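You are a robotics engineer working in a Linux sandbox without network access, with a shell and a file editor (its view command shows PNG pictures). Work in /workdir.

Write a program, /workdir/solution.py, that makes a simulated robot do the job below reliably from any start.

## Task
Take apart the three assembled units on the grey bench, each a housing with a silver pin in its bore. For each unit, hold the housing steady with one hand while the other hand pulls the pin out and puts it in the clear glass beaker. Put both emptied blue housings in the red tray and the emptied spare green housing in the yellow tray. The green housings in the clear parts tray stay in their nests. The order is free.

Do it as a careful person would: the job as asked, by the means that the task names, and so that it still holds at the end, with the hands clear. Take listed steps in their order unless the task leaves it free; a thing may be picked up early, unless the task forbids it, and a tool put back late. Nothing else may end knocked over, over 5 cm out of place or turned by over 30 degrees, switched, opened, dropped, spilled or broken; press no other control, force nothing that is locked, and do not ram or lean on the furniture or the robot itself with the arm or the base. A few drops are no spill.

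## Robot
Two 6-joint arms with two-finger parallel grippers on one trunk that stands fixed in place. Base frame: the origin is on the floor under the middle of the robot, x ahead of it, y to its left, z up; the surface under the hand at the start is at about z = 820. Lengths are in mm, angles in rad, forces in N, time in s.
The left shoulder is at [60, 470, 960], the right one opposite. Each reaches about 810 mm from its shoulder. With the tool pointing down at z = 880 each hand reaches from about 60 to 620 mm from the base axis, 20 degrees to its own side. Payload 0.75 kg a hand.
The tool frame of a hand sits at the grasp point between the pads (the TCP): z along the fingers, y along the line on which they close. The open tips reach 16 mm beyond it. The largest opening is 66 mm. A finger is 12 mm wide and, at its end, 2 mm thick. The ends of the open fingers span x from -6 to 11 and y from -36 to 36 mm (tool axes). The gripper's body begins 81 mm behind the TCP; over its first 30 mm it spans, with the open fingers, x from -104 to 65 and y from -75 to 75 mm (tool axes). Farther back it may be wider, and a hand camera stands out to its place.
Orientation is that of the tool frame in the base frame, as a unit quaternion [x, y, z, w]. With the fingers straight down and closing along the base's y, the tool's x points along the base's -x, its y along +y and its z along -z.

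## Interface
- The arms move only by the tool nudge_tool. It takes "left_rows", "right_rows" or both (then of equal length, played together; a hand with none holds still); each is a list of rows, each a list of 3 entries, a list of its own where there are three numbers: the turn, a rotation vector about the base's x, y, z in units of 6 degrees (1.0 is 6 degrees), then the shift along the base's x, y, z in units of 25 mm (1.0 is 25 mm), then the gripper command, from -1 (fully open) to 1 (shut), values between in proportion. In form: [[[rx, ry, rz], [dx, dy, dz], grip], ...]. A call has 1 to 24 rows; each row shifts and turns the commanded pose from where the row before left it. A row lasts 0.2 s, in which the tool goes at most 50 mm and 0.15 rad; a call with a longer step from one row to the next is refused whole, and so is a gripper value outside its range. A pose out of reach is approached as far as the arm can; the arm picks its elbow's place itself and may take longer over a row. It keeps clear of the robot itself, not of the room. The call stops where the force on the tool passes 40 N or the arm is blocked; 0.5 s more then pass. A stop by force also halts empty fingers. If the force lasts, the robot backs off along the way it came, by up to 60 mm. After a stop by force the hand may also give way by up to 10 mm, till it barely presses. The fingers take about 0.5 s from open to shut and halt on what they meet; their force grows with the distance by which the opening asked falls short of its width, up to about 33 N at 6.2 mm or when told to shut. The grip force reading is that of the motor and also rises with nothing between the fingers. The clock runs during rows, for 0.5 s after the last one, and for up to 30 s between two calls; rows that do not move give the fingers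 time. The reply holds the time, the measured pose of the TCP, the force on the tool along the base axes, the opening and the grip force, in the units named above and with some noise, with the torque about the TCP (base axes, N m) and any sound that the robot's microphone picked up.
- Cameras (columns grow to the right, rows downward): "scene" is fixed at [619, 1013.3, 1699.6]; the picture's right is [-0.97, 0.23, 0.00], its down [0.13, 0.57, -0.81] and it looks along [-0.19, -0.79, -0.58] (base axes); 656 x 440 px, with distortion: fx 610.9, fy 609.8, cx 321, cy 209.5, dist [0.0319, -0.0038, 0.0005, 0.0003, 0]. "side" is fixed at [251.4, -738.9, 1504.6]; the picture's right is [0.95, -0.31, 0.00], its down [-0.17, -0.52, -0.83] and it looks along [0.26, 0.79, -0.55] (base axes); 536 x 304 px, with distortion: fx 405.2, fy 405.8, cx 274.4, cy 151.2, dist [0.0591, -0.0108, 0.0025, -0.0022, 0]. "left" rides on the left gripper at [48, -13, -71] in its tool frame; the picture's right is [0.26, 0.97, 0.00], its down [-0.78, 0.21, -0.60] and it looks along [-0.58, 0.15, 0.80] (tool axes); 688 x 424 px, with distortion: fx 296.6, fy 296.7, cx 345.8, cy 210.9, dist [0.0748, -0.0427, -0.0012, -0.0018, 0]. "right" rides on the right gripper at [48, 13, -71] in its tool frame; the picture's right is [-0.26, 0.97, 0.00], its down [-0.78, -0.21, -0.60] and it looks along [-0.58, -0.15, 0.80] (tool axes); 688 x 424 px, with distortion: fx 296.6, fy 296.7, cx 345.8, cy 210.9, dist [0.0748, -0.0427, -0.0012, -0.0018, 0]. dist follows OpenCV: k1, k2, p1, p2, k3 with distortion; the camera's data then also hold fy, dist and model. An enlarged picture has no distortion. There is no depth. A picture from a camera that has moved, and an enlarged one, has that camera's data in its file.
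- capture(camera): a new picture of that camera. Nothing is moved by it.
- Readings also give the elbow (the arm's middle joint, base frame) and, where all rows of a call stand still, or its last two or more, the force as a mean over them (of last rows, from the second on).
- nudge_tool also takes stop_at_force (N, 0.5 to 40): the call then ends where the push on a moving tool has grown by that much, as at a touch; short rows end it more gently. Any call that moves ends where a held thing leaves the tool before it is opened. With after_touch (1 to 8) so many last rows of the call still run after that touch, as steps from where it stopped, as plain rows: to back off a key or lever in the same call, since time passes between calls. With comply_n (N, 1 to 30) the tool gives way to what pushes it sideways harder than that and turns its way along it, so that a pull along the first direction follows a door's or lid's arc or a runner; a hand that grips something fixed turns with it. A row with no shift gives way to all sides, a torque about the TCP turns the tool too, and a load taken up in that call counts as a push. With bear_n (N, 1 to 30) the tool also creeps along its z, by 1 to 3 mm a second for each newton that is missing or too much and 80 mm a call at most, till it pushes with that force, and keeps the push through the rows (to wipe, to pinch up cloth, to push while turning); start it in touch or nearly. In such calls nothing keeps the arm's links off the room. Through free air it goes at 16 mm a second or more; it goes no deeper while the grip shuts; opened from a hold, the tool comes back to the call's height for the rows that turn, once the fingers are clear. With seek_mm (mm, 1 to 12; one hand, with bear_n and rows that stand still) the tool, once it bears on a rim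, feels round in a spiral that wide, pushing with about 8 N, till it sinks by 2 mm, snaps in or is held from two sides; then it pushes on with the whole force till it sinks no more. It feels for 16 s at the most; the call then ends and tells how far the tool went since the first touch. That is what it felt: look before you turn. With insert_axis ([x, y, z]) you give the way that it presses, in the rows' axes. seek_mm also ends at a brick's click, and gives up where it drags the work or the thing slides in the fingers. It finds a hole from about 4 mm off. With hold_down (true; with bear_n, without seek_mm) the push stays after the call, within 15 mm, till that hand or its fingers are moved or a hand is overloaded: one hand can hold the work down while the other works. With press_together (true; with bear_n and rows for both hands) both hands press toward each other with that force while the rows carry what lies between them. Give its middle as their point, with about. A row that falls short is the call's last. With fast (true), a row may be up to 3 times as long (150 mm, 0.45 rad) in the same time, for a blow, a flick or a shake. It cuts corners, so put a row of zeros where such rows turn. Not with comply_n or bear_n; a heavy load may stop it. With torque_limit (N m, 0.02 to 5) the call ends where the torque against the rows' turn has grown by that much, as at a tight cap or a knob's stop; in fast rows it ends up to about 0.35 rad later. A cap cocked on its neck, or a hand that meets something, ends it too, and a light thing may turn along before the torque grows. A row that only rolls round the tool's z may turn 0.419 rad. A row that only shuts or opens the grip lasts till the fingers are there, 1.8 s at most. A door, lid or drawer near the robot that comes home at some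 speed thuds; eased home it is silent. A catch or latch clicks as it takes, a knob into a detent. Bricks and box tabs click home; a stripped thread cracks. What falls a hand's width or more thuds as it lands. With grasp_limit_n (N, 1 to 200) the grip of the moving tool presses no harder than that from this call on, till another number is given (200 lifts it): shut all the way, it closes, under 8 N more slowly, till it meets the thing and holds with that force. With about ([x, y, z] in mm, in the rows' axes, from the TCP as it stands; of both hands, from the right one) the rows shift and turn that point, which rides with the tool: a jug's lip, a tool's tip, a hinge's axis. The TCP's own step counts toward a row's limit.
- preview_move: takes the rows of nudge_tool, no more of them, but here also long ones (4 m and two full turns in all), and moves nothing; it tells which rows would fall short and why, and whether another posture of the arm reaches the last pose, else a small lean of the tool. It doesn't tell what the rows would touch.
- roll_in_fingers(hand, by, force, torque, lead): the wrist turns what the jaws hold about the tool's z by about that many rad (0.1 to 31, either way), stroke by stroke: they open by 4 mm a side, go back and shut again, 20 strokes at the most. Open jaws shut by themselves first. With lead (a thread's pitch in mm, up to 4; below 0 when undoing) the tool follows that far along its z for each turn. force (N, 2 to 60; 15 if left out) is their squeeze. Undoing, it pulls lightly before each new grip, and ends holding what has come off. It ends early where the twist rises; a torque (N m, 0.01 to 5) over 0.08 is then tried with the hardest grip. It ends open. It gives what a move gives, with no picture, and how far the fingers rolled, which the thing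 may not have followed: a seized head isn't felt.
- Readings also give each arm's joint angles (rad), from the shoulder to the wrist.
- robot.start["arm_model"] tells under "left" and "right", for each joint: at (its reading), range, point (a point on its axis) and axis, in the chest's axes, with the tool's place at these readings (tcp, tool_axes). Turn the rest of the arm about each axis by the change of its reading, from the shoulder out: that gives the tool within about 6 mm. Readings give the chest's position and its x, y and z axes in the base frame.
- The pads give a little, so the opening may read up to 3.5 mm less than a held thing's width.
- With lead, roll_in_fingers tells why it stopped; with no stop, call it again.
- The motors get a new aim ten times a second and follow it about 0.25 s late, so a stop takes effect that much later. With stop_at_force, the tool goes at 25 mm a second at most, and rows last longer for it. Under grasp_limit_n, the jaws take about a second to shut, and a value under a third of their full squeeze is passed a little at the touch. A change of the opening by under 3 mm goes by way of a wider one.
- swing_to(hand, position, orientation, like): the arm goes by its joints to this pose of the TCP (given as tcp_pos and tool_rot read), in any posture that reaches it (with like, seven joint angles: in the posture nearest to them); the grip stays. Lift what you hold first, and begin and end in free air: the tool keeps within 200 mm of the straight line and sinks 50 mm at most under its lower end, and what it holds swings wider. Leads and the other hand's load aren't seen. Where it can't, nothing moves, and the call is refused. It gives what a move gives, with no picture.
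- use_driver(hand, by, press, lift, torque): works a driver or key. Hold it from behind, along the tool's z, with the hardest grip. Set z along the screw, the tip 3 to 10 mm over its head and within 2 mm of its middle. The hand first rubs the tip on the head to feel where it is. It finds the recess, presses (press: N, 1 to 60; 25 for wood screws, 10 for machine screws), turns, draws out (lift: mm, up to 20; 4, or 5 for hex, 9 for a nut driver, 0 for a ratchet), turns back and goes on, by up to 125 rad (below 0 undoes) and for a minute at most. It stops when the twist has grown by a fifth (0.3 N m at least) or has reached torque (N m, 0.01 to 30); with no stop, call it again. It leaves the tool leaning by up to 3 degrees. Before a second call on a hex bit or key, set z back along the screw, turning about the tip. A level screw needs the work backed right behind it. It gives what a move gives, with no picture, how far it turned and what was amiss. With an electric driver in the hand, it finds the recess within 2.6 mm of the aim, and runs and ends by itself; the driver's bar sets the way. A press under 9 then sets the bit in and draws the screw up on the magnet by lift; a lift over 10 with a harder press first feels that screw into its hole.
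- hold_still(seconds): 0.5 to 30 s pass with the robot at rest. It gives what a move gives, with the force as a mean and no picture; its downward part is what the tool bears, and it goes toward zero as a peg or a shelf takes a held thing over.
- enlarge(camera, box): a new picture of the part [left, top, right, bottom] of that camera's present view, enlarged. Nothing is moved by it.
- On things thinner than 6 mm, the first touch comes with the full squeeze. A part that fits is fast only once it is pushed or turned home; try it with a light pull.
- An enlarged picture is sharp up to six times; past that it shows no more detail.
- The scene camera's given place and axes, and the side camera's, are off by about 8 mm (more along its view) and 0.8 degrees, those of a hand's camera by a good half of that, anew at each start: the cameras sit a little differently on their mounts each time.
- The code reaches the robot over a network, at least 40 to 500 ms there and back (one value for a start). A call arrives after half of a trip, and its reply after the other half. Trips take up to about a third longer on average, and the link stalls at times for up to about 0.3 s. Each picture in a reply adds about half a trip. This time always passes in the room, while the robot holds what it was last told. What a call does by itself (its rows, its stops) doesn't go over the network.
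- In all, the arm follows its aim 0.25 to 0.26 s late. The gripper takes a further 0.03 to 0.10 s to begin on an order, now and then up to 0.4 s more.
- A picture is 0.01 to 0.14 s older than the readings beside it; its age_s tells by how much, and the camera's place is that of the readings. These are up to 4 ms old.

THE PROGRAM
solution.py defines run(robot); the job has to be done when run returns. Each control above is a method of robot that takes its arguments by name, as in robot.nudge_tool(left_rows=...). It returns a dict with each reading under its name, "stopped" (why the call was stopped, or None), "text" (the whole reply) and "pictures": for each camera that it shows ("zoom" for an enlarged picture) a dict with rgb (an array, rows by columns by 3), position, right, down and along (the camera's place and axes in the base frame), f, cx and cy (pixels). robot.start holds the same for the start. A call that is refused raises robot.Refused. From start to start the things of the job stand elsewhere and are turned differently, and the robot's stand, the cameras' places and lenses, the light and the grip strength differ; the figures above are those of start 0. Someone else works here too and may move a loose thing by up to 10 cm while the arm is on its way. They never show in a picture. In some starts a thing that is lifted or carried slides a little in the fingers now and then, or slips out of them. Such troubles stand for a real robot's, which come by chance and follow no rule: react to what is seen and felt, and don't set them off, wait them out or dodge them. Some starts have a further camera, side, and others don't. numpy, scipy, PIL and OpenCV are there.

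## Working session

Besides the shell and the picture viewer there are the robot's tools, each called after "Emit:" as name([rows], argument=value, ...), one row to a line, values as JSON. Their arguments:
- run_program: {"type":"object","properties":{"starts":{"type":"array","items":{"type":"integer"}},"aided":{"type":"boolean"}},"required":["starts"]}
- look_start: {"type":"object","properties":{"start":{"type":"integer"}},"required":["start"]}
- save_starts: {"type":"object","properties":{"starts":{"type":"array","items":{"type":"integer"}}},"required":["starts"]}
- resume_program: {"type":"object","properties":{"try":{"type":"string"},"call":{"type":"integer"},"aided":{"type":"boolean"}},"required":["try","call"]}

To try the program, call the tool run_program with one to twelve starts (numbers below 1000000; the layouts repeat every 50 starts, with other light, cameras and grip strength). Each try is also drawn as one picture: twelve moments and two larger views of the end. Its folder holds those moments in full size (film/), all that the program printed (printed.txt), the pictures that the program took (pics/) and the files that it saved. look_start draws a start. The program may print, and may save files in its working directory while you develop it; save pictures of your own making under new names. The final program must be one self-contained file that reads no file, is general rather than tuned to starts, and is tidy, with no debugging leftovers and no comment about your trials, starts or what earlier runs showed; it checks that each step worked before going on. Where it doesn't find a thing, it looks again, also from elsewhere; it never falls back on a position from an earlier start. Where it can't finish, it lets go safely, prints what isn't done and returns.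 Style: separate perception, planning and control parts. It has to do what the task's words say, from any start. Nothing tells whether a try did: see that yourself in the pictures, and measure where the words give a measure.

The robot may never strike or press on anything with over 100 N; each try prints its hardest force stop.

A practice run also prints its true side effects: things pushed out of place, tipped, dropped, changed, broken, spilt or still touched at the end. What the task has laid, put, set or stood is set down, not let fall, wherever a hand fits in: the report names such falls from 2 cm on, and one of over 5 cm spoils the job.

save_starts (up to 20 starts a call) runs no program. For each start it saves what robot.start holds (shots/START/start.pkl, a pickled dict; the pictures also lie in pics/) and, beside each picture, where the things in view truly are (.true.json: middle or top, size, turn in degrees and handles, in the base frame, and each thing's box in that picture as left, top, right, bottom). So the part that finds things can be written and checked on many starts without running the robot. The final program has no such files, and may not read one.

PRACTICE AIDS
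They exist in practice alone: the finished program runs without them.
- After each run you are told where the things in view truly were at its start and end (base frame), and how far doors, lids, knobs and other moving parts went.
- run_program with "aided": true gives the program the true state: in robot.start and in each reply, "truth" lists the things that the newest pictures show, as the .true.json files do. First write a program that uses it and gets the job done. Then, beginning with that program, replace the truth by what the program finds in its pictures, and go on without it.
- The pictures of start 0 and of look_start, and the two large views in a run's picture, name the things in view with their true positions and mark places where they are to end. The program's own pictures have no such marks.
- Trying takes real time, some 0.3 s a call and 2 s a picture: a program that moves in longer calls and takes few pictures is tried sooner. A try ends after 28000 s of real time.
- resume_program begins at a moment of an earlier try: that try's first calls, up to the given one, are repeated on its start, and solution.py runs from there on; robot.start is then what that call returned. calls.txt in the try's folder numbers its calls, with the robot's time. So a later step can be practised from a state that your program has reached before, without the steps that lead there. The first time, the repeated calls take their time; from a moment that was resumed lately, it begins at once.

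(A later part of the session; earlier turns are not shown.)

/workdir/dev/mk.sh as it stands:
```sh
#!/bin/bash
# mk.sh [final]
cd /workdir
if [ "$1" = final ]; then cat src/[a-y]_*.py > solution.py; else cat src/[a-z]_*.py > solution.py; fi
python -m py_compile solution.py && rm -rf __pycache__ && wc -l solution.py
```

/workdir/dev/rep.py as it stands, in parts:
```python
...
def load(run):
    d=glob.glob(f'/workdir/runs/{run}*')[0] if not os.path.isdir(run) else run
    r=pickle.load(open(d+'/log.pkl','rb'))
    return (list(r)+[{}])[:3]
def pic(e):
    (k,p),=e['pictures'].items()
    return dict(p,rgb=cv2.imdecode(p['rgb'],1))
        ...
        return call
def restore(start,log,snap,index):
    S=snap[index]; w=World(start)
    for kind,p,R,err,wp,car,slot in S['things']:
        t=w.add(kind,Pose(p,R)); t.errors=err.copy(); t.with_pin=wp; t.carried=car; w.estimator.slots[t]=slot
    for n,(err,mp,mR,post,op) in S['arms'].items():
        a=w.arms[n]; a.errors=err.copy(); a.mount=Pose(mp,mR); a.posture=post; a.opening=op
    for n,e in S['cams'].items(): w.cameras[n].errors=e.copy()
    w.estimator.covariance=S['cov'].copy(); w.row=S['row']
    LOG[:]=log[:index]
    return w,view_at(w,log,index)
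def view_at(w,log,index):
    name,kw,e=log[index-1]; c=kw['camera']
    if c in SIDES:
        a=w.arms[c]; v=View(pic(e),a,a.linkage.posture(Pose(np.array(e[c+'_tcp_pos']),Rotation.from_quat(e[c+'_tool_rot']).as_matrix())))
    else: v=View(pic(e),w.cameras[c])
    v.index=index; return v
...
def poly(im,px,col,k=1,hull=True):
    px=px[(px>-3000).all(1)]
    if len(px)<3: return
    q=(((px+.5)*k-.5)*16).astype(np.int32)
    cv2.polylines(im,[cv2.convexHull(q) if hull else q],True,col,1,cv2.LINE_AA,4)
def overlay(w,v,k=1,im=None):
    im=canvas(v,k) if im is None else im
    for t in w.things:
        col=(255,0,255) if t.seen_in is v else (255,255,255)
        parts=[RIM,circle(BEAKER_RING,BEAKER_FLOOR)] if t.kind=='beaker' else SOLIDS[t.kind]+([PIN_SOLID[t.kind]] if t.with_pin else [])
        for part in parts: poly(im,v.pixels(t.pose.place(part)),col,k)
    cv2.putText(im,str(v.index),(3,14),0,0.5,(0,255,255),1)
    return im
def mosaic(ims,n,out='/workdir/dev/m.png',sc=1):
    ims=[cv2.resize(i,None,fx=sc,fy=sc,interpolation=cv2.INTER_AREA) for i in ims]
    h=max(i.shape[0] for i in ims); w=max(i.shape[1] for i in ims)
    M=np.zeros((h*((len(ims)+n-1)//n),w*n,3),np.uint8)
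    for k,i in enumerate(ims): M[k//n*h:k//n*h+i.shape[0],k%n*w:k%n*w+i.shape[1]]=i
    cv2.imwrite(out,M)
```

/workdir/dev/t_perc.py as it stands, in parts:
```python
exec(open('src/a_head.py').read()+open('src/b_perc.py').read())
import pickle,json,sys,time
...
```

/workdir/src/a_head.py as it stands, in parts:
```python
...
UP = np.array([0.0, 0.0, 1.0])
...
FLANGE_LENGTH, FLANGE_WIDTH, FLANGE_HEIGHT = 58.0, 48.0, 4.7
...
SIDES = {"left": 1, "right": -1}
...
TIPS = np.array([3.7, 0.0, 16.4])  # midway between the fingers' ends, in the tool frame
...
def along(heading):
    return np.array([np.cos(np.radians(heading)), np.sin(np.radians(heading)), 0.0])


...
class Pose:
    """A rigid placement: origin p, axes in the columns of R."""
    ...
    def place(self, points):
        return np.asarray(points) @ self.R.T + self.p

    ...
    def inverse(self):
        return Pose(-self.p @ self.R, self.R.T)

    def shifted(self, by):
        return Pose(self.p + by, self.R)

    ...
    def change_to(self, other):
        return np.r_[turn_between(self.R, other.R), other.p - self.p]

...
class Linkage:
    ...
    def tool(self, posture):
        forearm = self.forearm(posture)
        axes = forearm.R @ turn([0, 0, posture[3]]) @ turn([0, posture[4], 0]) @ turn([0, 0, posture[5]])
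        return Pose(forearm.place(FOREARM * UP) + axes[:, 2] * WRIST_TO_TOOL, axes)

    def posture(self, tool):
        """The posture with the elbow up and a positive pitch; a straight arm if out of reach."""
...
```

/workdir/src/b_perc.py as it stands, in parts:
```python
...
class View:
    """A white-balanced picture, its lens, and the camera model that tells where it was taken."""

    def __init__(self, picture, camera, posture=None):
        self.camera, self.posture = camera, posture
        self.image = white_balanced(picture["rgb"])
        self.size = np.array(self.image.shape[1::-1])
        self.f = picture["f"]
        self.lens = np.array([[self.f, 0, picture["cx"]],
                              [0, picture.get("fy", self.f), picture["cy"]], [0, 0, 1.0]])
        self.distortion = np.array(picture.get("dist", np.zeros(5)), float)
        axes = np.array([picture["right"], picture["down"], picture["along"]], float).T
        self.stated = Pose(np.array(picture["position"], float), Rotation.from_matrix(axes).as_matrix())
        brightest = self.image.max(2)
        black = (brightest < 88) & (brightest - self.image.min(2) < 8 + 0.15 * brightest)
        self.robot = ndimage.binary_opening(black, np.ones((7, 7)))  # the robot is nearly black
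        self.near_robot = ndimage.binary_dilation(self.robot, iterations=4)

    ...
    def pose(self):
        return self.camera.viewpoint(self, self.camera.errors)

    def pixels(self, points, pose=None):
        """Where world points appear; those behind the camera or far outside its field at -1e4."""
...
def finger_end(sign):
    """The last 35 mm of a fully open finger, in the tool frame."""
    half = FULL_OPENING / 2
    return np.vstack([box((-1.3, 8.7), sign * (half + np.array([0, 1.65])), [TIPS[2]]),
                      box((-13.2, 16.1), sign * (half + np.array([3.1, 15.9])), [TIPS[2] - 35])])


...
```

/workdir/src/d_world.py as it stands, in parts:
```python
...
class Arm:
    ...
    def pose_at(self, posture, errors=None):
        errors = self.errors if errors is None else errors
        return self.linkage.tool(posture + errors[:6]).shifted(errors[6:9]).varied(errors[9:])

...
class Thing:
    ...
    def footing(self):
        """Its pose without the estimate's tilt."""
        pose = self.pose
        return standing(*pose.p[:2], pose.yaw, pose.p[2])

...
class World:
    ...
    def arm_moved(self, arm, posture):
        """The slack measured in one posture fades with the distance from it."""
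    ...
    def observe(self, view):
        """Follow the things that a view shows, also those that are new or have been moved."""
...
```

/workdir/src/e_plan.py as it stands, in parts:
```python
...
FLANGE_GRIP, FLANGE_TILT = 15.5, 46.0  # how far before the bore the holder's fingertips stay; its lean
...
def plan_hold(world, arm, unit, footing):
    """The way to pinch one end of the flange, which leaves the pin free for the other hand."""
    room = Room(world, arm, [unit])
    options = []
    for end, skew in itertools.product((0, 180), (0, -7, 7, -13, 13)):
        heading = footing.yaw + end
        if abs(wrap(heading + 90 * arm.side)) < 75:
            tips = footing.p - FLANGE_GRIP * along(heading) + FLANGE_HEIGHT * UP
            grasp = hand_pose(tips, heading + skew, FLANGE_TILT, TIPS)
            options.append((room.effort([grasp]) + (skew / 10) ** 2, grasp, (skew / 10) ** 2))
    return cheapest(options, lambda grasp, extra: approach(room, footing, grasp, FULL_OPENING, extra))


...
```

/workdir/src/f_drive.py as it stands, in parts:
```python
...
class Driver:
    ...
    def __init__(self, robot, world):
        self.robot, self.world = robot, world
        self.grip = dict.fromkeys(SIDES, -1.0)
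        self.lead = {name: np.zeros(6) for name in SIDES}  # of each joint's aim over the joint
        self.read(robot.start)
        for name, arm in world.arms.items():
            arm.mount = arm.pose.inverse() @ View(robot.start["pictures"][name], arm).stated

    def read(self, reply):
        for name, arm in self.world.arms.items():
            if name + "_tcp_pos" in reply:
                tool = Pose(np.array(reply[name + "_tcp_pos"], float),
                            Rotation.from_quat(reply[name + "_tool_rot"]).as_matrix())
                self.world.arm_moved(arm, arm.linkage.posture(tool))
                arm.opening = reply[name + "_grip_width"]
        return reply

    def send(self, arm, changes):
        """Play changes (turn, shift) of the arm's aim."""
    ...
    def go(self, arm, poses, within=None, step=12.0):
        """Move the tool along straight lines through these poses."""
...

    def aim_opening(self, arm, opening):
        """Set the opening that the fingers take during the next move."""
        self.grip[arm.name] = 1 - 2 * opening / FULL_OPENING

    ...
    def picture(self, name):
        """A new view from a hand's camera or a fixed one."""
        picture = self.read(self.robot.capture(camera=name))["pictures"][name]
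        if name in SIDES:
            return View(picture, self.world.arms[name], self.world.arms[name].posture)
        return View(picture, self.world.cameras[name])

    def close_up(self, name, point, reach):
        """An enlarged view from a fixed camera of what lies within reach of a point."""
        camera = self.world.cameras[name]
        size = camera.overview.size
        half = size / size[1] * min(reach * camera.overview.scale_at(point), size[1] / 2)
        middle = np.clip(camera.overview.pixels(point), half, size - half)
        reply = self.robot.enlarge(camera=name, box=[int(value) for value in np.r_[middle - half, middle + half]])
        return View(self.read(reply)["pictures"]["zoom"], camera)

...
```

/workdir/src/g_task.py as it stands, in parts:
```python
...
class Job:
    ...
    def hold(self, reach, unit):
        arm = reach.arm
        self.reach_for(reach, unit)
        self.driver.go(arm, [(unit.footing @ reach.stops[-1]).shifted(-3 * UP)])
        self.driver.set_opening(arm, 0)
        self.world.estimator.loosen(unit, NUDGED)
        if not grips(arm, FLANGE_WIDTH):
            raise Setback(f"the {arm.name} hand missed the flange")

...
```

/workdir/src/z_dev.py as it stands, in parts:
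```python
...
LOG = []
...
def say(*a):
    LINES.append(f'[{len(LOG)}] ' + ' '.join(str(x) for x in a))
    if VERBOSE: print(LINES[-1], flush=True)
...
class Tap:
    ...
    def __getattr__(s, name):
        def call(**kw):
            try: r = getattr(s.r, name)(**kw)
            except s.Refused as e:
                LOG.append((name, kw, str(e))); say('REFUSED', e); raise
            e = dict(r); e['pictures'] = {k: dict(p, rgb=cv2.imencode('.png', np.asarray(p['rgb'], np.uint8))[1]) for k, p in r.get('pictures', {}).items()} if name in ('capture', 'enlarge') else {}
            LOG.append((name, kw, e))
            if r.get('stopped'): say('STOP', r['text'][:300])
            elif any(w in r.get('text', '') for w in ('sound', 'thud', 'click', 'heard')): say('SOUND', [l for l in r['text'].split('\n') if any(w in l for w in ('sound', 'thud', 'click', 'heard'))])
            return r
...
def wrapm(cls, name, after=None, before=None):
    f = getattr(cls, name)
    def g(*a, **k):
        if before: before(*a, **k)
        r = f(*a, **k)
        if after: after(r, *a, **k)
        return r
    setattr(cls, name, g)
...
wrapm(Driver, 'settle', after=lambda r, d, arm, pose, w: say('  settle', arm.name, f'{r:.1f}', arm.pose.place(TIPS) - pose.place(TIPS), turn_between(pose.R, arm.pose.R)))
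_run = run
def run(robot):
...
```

View /workdir/runs/011_start0/film.png

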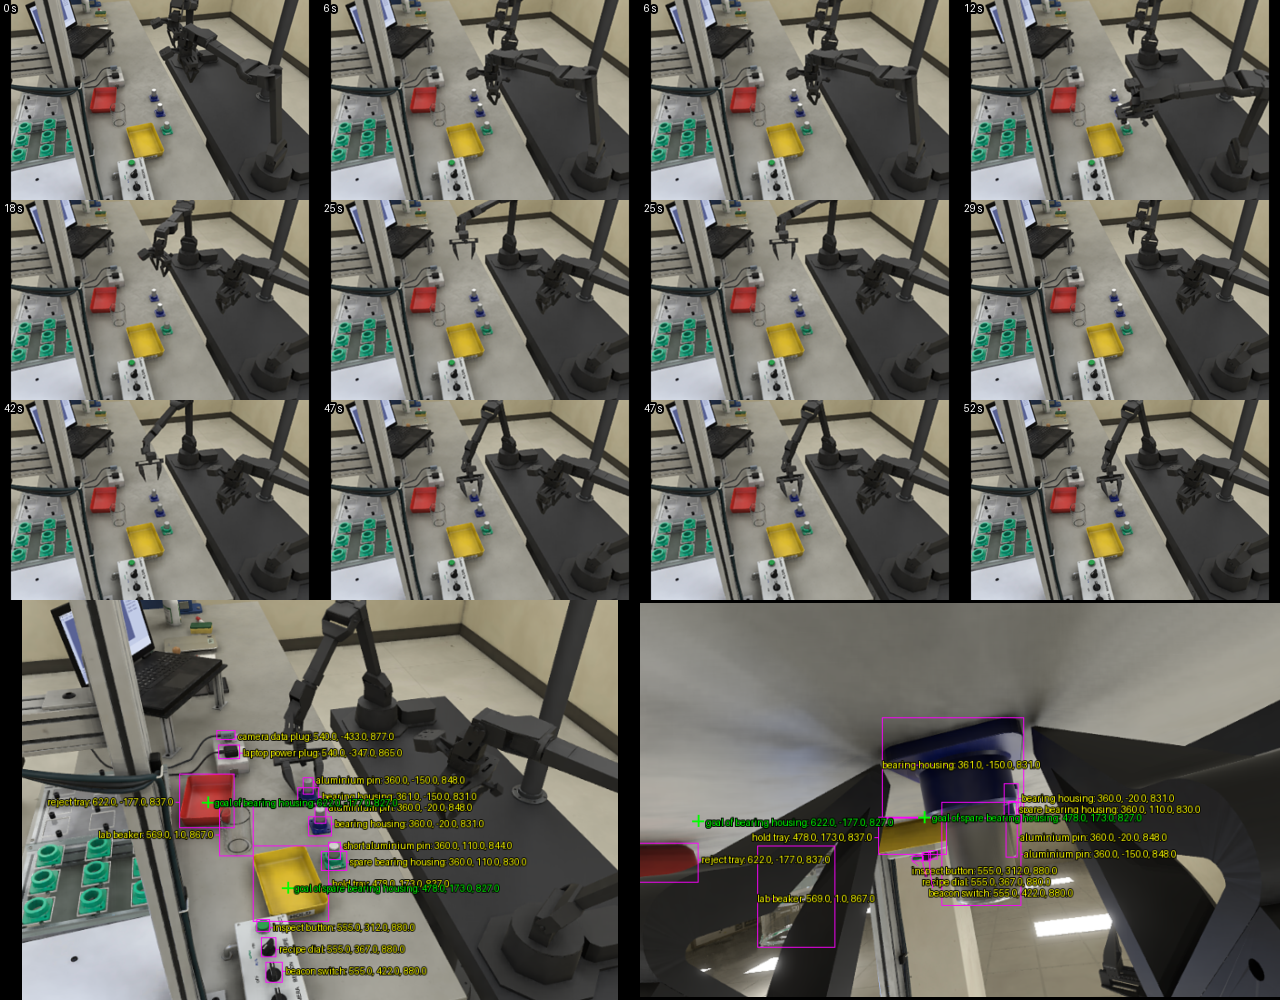

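```bash
cd /workdir; cut -c1-260 runs/011_start0/trace.txt | head -32 | tail -14; python - <<'EOF'
exec(open('/workdir/dev/rep.py').read())
start,log,snap=load('011_start0')
for i,(n,k,e) in enumerate(log):
    if i>18 and n=='nudge_tool': print(i+1,n,len(k.get('right_rows',k.get('left_rows',[]))),np.array(e.get('right_tcp_pos')),np.array(e.get('right_wrist_force')),np.degrees(e.get('right_joint angles')),np.sum([r[1] for r in k['right_rows']],0)*25,np.sum([r[0] for r in k['right_rows']],0)*6)
print(log[-1][2]['text'])
print([ (i+1,list(e)) for i,(n,k,e) in enumerate(log) if n=='capture'][-1])
ims=[]
for i in sorted(snap)[-2:]:
    w,v=restore(start,log,snap,i); w.observe(v); ims.append(overlay(w,v))
    print(w.arms['right'].errors)
mosaic(ims,2)
EOF
```

```text
[17]   beaker [(array([572.1,  -1. , 820.1]), 'd[ 3.1 -2. ]')]
[17] TAKE_APART cpu 9
[17] HOLD right blue cpu 11
[17] REACH_FOR right blue cpu 11
[18] CONFIRM right blue  cpu 11
[19]   see right #19 yellow [483.3 171.4 820.5] d[ 5.3 -1.6] y0 | blue [363.3 -22.3 819.5] d[ 3.3 -2.3] y-0 | blue [ 363.  -153.6  819.2] d[ 3.  -3.6] y-0 | green [363.1 108.4 820. ] d[ 3.1 -1.6] y-0
[20]   settle right 1.0 [0.8 0.6 0.1] [-0.   0.  -0.3]
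[20] CONFIRM right blue  cpu 11
[21]   see right #21 red [ 630.3 -178.2  820.2] d[ 8.3 -1.2] y0 | yellow [483.7 171.4 820.7] d[ 5.7 -1.6] y0 | blue [363.4 -22.5 819.4] d[ 3.4 -2.5] y-0 | blue [ 363.2 -153.9  819.1] d[ 3.2 -3.9] y-0 | green [363.3 108.4 820.1] d[ 3.3 -1.6] y-0
[27]   settle right 1.2 [0.6 0.4 1. ] [ 0.2  0.  -0.1]
[29] STOP time: 52.1
left_tcp_pos: [183.6, 294.0, 1067.6]
left_tool_rot: [0.467, 0.882, -0.02, 0.058]
left_wrist_force: [0.2, 0.6, 0.3]
20 nudge_tool 5 [ 364.8 -188.4  867.7] [0.9 1.8 5.1] [  24.1   15.4    0.   124.7   73.8   43.5 -126.7] [  4.1  33.3 -41.8] [16.3 -1.6 -0.6]
22 nudge_tool 4 [ 364.7 -173.3  841.4] [-9.7 -7.   6.4] [  26.5   20.4    0.   123.9   80.3   41.2 -132.8] [  4.8  18.7 -25.2] [ 0.  -0.9  0.4]
23 nudge_tool 1 [ 365.6 -171.6  841.4] [-11.7  -8.4  10.1] [  26.4   20.9    0.   123.1   79.3   41.9 -132.1] [-1.7  1.4 -0.6] [-0.1  0.7  1. ]
24 nudge_tool 1 [ 365.8 -171.9  841.4] [10.2  2.1  0.9] [  26.5   20.8    0.   123.4   79.9   41.5 -132.2] [-1.3 -2.3  4.7] [-0.2 -0.6 -0.8]
25 nudge_tool 1 [ 365.7 -171.5  841.6] [-8.  -4.9  4.9] [  26.6   20.8    0.   123.    78.7   41.5 -131.4] [ 1.7  1.1 -3.5] [-0.5 -0.1  0.8]
26 nudge_tool 1 [ 365.7 -171.7  841.5] [5.1 4.1 8. ] [  26.5   20.8    0.   123.2   79.3   41.5 -131.8] [-5.7 -4.1 -6.4] [-0.   1.2 -0.3]
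27 nudge_tool 1 [ 365.5 -172.   841.4] [6.7 7.3 8.8] [  26.4   20.8    0.   123.3   79.6   41.6 -132.1] [-0.9 -1.3 -1.7] [-0.4 -0.1  0.3]
28 nudge_tool 1 [ 365.8 -172.1  841.3] [ 6.4 -3.1 18.2] [  26.4   20.9    0.   123.4   80.2   41.7 -132.7] [-0.3  0.9 -3.6] [-0.1 -0.  -0.2]
29 nudge_tool 1 [ 365.4 -172.1  841.6] [1.7 1.6 1. ] [  26.3   20.8    0.   123.5   80.4   41.8 -133. ] [0. 0. 0.] [0. 0. 0.]
time: 52.1
left_tcp_pos: [183.6, 294.0, 1067.6]
left_tool_rot: [0.467, 0.882, -0.02, 0.058]
left_wrist_force: [0.2, 0.6, 0.3]
left_mean force: [1.75, -1.85, 0.33]
left_ft_torque: [0.1, 0.11, -0.02]
left_grip_width: 66.0
left_gripper_force: 0.0
left_joint angles: [0.977, -0.559, 0.0, 2.063, -0.019, 1.517, 0.003]
left_elbow: [1.3, 560.7, 1244.6]
right_tcp_pos: [365.4, -172.1, 841.6]
right_tool_rot: [0.659, -0.633, -0.274, -0.299]
right_wrist_force: [1.7, 1.6, 1.0]
right_mean force: [6.24, -3.05, 16.86]
right_ft_torque: [-0.31, -0.23, -0.15]
right_grip_width: 56.2
right_gripper_force: 0.1
right_joint angles: [0.459, 0.363, 0.0, 2.155, 1.403, 0.73, -2.321]
right_elbow: [206.0, -399.5, 1218.8]
right joints allow a turn about the tool's z of: [5.236, -0.698]
chest position: [-0.0, -0.1, 960.0]
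chest axes: [[1.0, 0.0, 0.0], [0.0, 1.0, 0.0], [0.0, 0.0, 1.0]]
stops so far: 1, the hardest at 40 N
stopped in row 1 (right hand): the force on the tool passed its limit at 40 N (the readings are from after the stop); the commanded pose is now the measured one
(21, ['stopped', 'text', 'taken', 'truth', 'pictures'])Traceback (most recent call last):
  File "<stdin>", line 9, in <module>
  File "<string>", line 33, in restore
  File "<string>", line 37, in view_at
KeyError: 'right_tcp_pos'
```

View /workdir/dev/m.png

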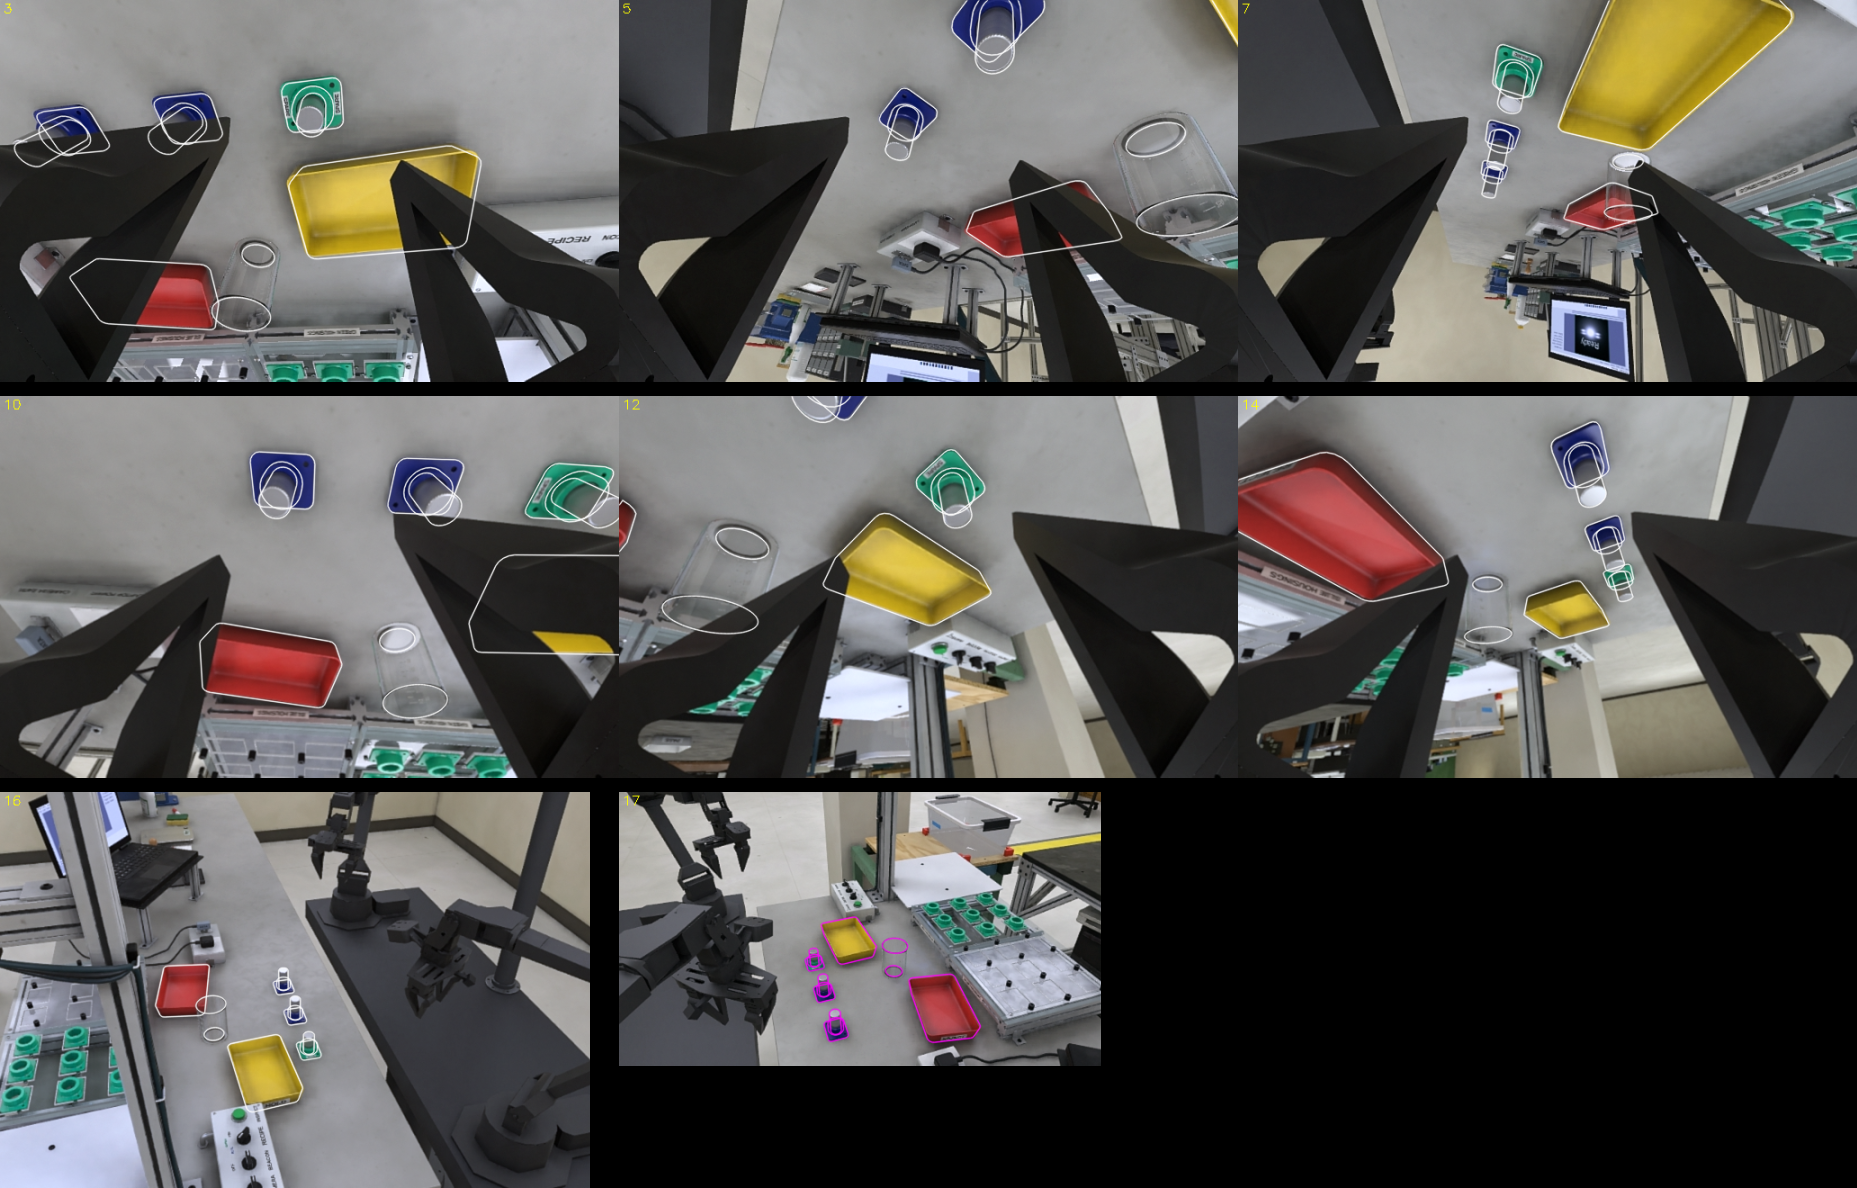

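```bash
cd /workdir; python - <<'EOF'
s=open('dev/rep.py').read()
a=s.index("        a=w.arms[c]; v=View"); b=s.index("    else: v=View(pic(e),w.cameras[c])")
s=s[:a]+"        a=w.arms[c]; v=View(pic(e),a); v.posture=a.linkage.posture(v.stated@nominal(c).inverse())\n"+s[b:]
s=s.replace("def restore(start,log,snap,index):","""def nominal(c):
    S=START[0]; return Pose(np.array(S[c+'_tcp_pos']),Rotation.from_quat(S[c+'_tool_rot']).as_matrix()).inverse()@View(S['pictures'][c],None).stated
START=[None]
def restore(start,log,snap,index):
    START[0]=start""")
open('dev/rep.py','w').write(s)
exec(s)
start,log,snap=load('011_start0'); START[0]=start
print(log[20][2]['text'],log[20][2]['taken'],{k:v for k,v in log[20][2]['pictures']['right'].items() if k!='rgb'})
np.set_printoptions(precision=2)
for i,(n,k,e) in enumerate(log):
    if n=='capture' and k['camera'] in SIDES:
        c=k['camera']; p=log[i-1][2]; tool=Pose(np.array(p[c+'_tcp_pos']),Rotation.from_quat(p[c+'_tool_rot']).as_matrix())
        print(i+1,tool.change_to(View(pic(e),None).stated@nominal(c).inverse()))
ims=[]
for i in sorted(snap)[-2:]:
    w,v=restore(start,log,snap,i); w.observe(v); im=overlay(w,v,2); a=w.arms['right']
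    for sg in(-1,1): poly(im,v.pixels(a.pose_at(v.posture).place(finger_end(sg))),(0,255,0),2)
    ims.append(im)
    print(w.arms['right'].errors)
mosaic(ims,1)
EOF
```

```text
taken  {'position': array([ 352.8, -273. ,  879.6]), 'right': array([-1. ,  0.2,  0.1]), 'down': array([0.2, 0.1, 1. ]), 'along': array([ 0.1,  1. , -0.1]), 'f': 296.6, 'cx': 345.8, 'cy': 210.9, 'fy': 296.7, 'dist': array([ 0.1, -0. , -0. , -0. ,  0. ]), 'model': 'radial', 'age_s': 0.092}
3 [-0.11 -0.04  0.02  0.13 -0.22 -0.17]
5 [-0.07 -0.11 -0.12 -0.25 -0.57  0.03]
7 [-0.09  0.11 -0.07 -0.51  0.12  0.02]
10 [ 0.03  0.12 -0.03  0.39  0.75  0.08]
12 [ 0.09 -0.01  0.15 -0.04  0.75  0.44]
14 [ 0.04 -0.02  0.02  0.09 -0.09  0.46]
19 [-0.01  0.03  0.06  0.6  -0.04  0.32]
21 [ 0.11  0.08 -0.1   0.54  0.02  0.46]
[19]   see right #19 yellow [483.34 171.36 820.52] d[ 5.34 -1.64] y0 | blue [363.32 -22.4  819.46] d[ 3.32 -2.4 ] y-0 | blue [ 363.1  -153.63  819.22] d[ 3.1  -3.63] y-0 | green [363.17 108.33 820.02] d[ 3.17 -1.67] y-0
[ 0.19  1.06 -0.66 -1.66 -0.34  4.01 -2.05 -3.5   4.98 -0.02  0.19 -0.01  0.6  -1.66 -0.32]
[21]   see right #21 red [ 630.49 -178.23  820.16] d[ 8.49 -1.23] y0 | yellow [483.75 171.46 820.75] d[ 5.75 -1.54] y0 | blue [363.46 -22.48 819.35] d[ 3.46 -2.48] y-0 | blue [ 363.23 -153.87  819.1 ] d[ 3.23 -3.87] y-0 | green [363.35 108.39 820.1 ] d[ 3.35 -1.61] y-0
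[ 0.12  1.01 -0.49 -1.61 -0.51  3.88 -2.03 -3.57  5.35  0.    0.   -0.11  0.33 -1.35 -0.42]
```

View /workdir/dev/m.png

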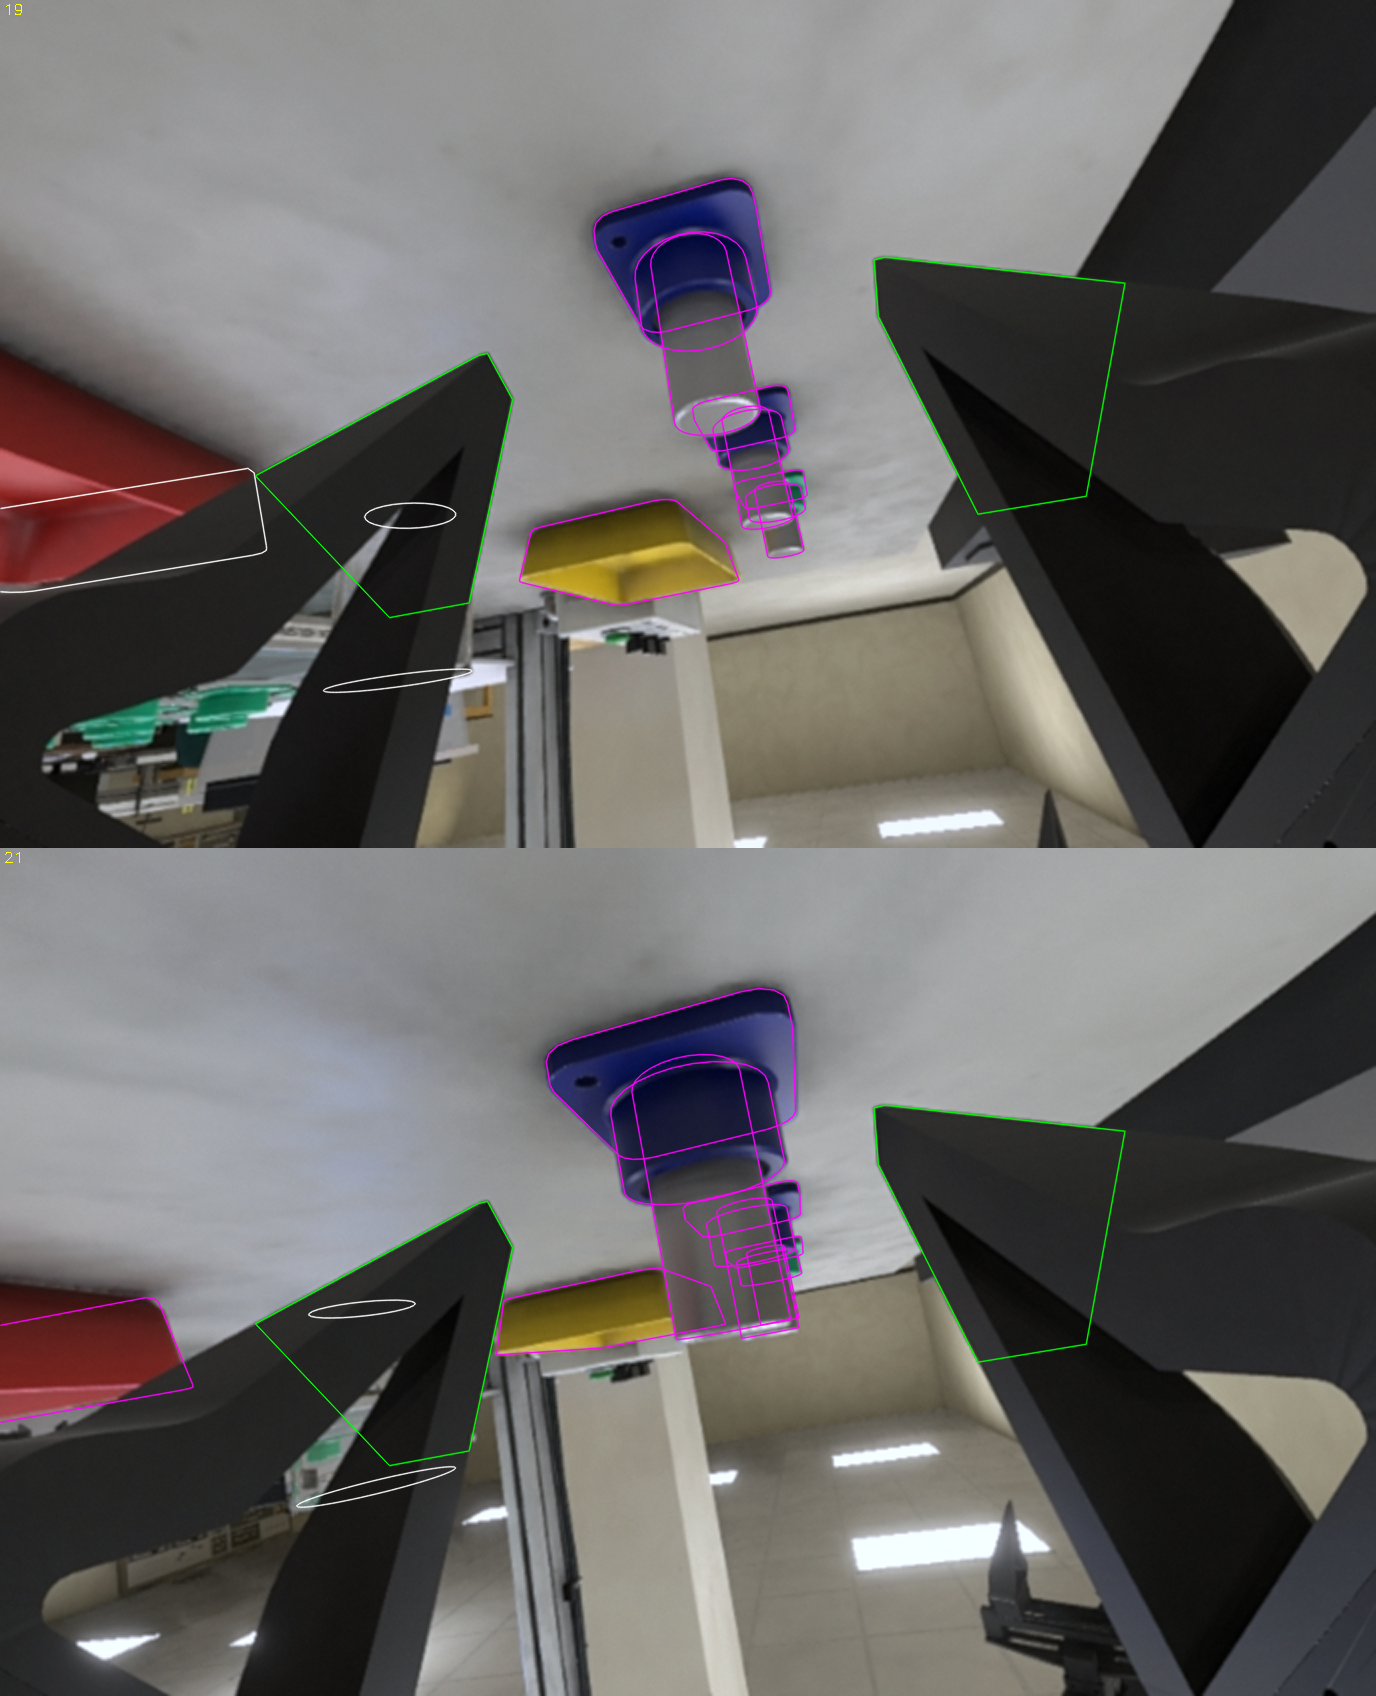

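```bash
cd /workdir; python - <<'EOF'
s=open('src/f_drive.py').read()
s=s.replace('''        self.read(robot.start)
        for name, arm in world.arms.items():
            arm.mount = arm.pose.inverse() @ View(robot.start["pictures"][name], arm).stated
''','''        self.read(robot.start)
        self.stated_mount = {}
        for name, arm in world.arms.items():
            camera = View(robot.start["pictures"][name], arm).stated
            arm.mount = self.stated_mount[name] = arm.pose.inverse() @ camera
''')
s=s.replace('''    def aim_opening(''','''    def touch_down(self, arm, depth):
        """Lower the hand onto what is less than this depth below, then stop pressing on it."""
        self.go(arm, [arm.pose.shifted(-depth * UP)], step=4.0)
        aim, self.lead[arm.name] = arm.posture + self.lead[arm.name], np.zeros(6)
        self.send(arm, [arm.linkage.tool(aim).change_to(arm.linkage.tool(arm.posture))])

    def aim_opening(''')
s=s.replace('''        picture = self.read(self.robot.capture(camera=name))["pictures"][name]
        if name in SIDES:
            return View(picture, self.world.arms[name], self.world.arms[name].posture)
        return View(picture, self.world.cameras[name])
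''','''        picture = self.robot.capture(camera=name)["pictures"][name]
        if name not in SIDES:
            return View(picture, self.world.cameras[name])
        arm = self.world.arms[name]
        view = View(picture, arm)
        view.posture = arm.linkage.posture(view.stated @ self.stated_mount[name].inverse())
        self.lead[name] -= view.posture - arm.posture
        self.world.arm_moved(arm, view.posture)
        return view
''')
s=s.replace('''        return View(self.read(reply)["pictures"]["zoom"], camera)''','''        return View(reply["pictures"]["zoom"], camera)''')
s=s.replace('''            if name + "_tcp_pos" in reply:
                tool = Pose(np.array(reply[name + "_tcp_pos"], float),
                            Rotation.from_quat(reply[name + "_tool_rot"]).as_matrix())
                self.world.arm_moved(arm, arm.linkage.posture(tool))
                arm.opening = reply[name + "_grip_width"]
''','''            tool = Pose(np.array(reply[name + "_tcp_pos"], float),
                        Rotation.from_quat(reply[name + "_tool_rot"]).as_matrix())
            self.world.arm_moved(arm, arm.linkage.posture(tool))
            arm.opening = reply[name + "_grip_width"]
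''')
open('src/f_drive.py','w').write(s)
s=open('src/b_perc.py').read()
s=s.replace('''    def __init__(self, picture, camera, posture=None):
        self.camera, self.posture = camera, posture
''','''    def __init__(self, picture, camera):
        self.camera = camera
        self.posture = None  # of the arm that carries the camera
''')
open('src/b_perc.py','w').write(s)
s=open('src/e_plan.py').read()
s=s.replace("tips = footing.p - FLANGE_GRIP * along(heading) + FLANGE_HEIGHT * UP","tips = footing.p - FLANGE_GRIP * along(heading) + (FLANGE_HEIGHT + 3.5) * UP")
open('src/e_plan.py','w').write(s)
s=open('src/g_task.py').read()
s=s.replace("        self.driver.go(arm, [(unit.footing @ reach.stops[-1]).shifted(-3 * UP)])\n","        self.driver.touch_down(arm, 4.5)\n")
open('src/g_task.py','w').write(s)
s=open('src/z_dev.py').read()
s=s.replace("say('STOP', r['text'][:300])","say('STOP', r['stopped'])")
s=s.replace("_run = run","""wrapm(Driver, 'touch_down', before=lambda d, arm, depth: say('  touch from', arm.pose.place(TIPS)), after=lambda r, d, arm, depth: say('  touch to', arm.pose.place(TIPS), 'F', LOG[-2][2][arm.name + '_wrist_force'], LOG[-1][2][arm.name + '_wrist_force']))
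_run = run""")
open('src/z_dev.py','w').write(s)
EOF
dev/mk.sh
```

```text
1666 solution.py
```

Emit:
run_program(starts=[0], aided=true)

```text
start 0: the program ran to its end; ended at 250 s after 160 calls; force stops 0; side effects: spare housing is still touched; picture: runs/012_start0/film.png
truly, at the start (base frame, mm): bearing housing middle [360.0, -150.0, 831.0], turned -90.0 degrees; aluminium pin middle [360.0, -150.0, 848.0], turned -90.0 degrees; lab beaker middle [569.0, 1.0, 867.0], turned 122.0 degrees; bearing housing middle [360.0, -20.0, 831.0], turned -90.0 degrees; aluminium pin middle [360.0, -20.0, 848.0], turned -90.0 degrees; spare bearing housing middle [360.0, 110.0, 830.0], turned -90.0 degrees; short aluminium pin middle [360.0, 110.0, 844.0], turned -90.0 degrees; reject tray middle [622.0, -177.0, 837.0], turned -10.0 degrees; hold tray middle [478.0, 173.0, 837.0], turned -177.0 degrees; inspect button middle [555.0, 312.0, 880.0], slid to -0.0 (shut 0.0, open 4.0); laptop power plug middle [540.0, -347.0, 865.0], turned 90.0 degrees; recipe dial middle [555.0, 367.0, 880.0], turned to -45.0 degrees (shut -45.0, open 45.0)
truly, at the end (base frame, mm): bearing housing middle [622.0, -156.0, 835.0], turned -46.0 degrees; aluminium pin middle [568.0, -4.0, 849.0], turned -39.0 degrees; lab beaker middle [569.0, -5.0, 867.0], turned 122.0 degrees; bearing housing middle [631.0, -235.0, 835.0], turned -131.0 degrees; aluminium pin middle [551.0, 2.0, 888.0], turned -61.0 degrees; spare bearing housing middle [360.0, 110.0, 831.0], turned -90.0 degrees; short aluminium pin middle [360.0, 110.0, 844.0], turned -90.0 degrees; reject tray middle [622.0, -181.0, 837.0], turned -10.0 degrees; hold tray middle [478.0, 173.0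, 837.0], turned -177.0 degrees; inspect button middle [555.0, 312.0, 880.0], slid to -0.0 (shut 0.0, open 4.0); recipe dial middle [555.0, 367.0, 880.0], turned to -45.0 degrees (shut -45.0, open 45.0); beacon switch middle [555.0, 422.0, 880.0], turned to 90.0 degrees (shut 0.0, open 90.0); camera switch middle [555.0, 475.0, 880.0], turned to 90.0 degrees (shut 0.0, open 90.0); bearing housing middle [772.0, 98.0, 897.0], turned -90.0 degrees; bearing housing middle [772.0, 179.0, 897.0], turned -91.0 degrees; bearing housing middle [772.0, 19.0, 897.0], turned -90.0 degrees
truly, parts that move: inspect button slides from 0 (shut) to 4 (open) mm: -0 at the start, -0 to -0 on the way, -0 at the end; recipe dial turns from -45 (shut) to 45 (open) degrees: -45 at the start, -45 to -45 on the way, -45 at the end; beacon switch turns from 0 (shut) to 90 (open) degrees: 90 at the start, 90 to 90 on the way, 90 at the end; camera switch turns from 0 (shut) to 90 (open) degrees: 90 at the start, 90 to 90 on the way, 90 at the end
CRASH
```

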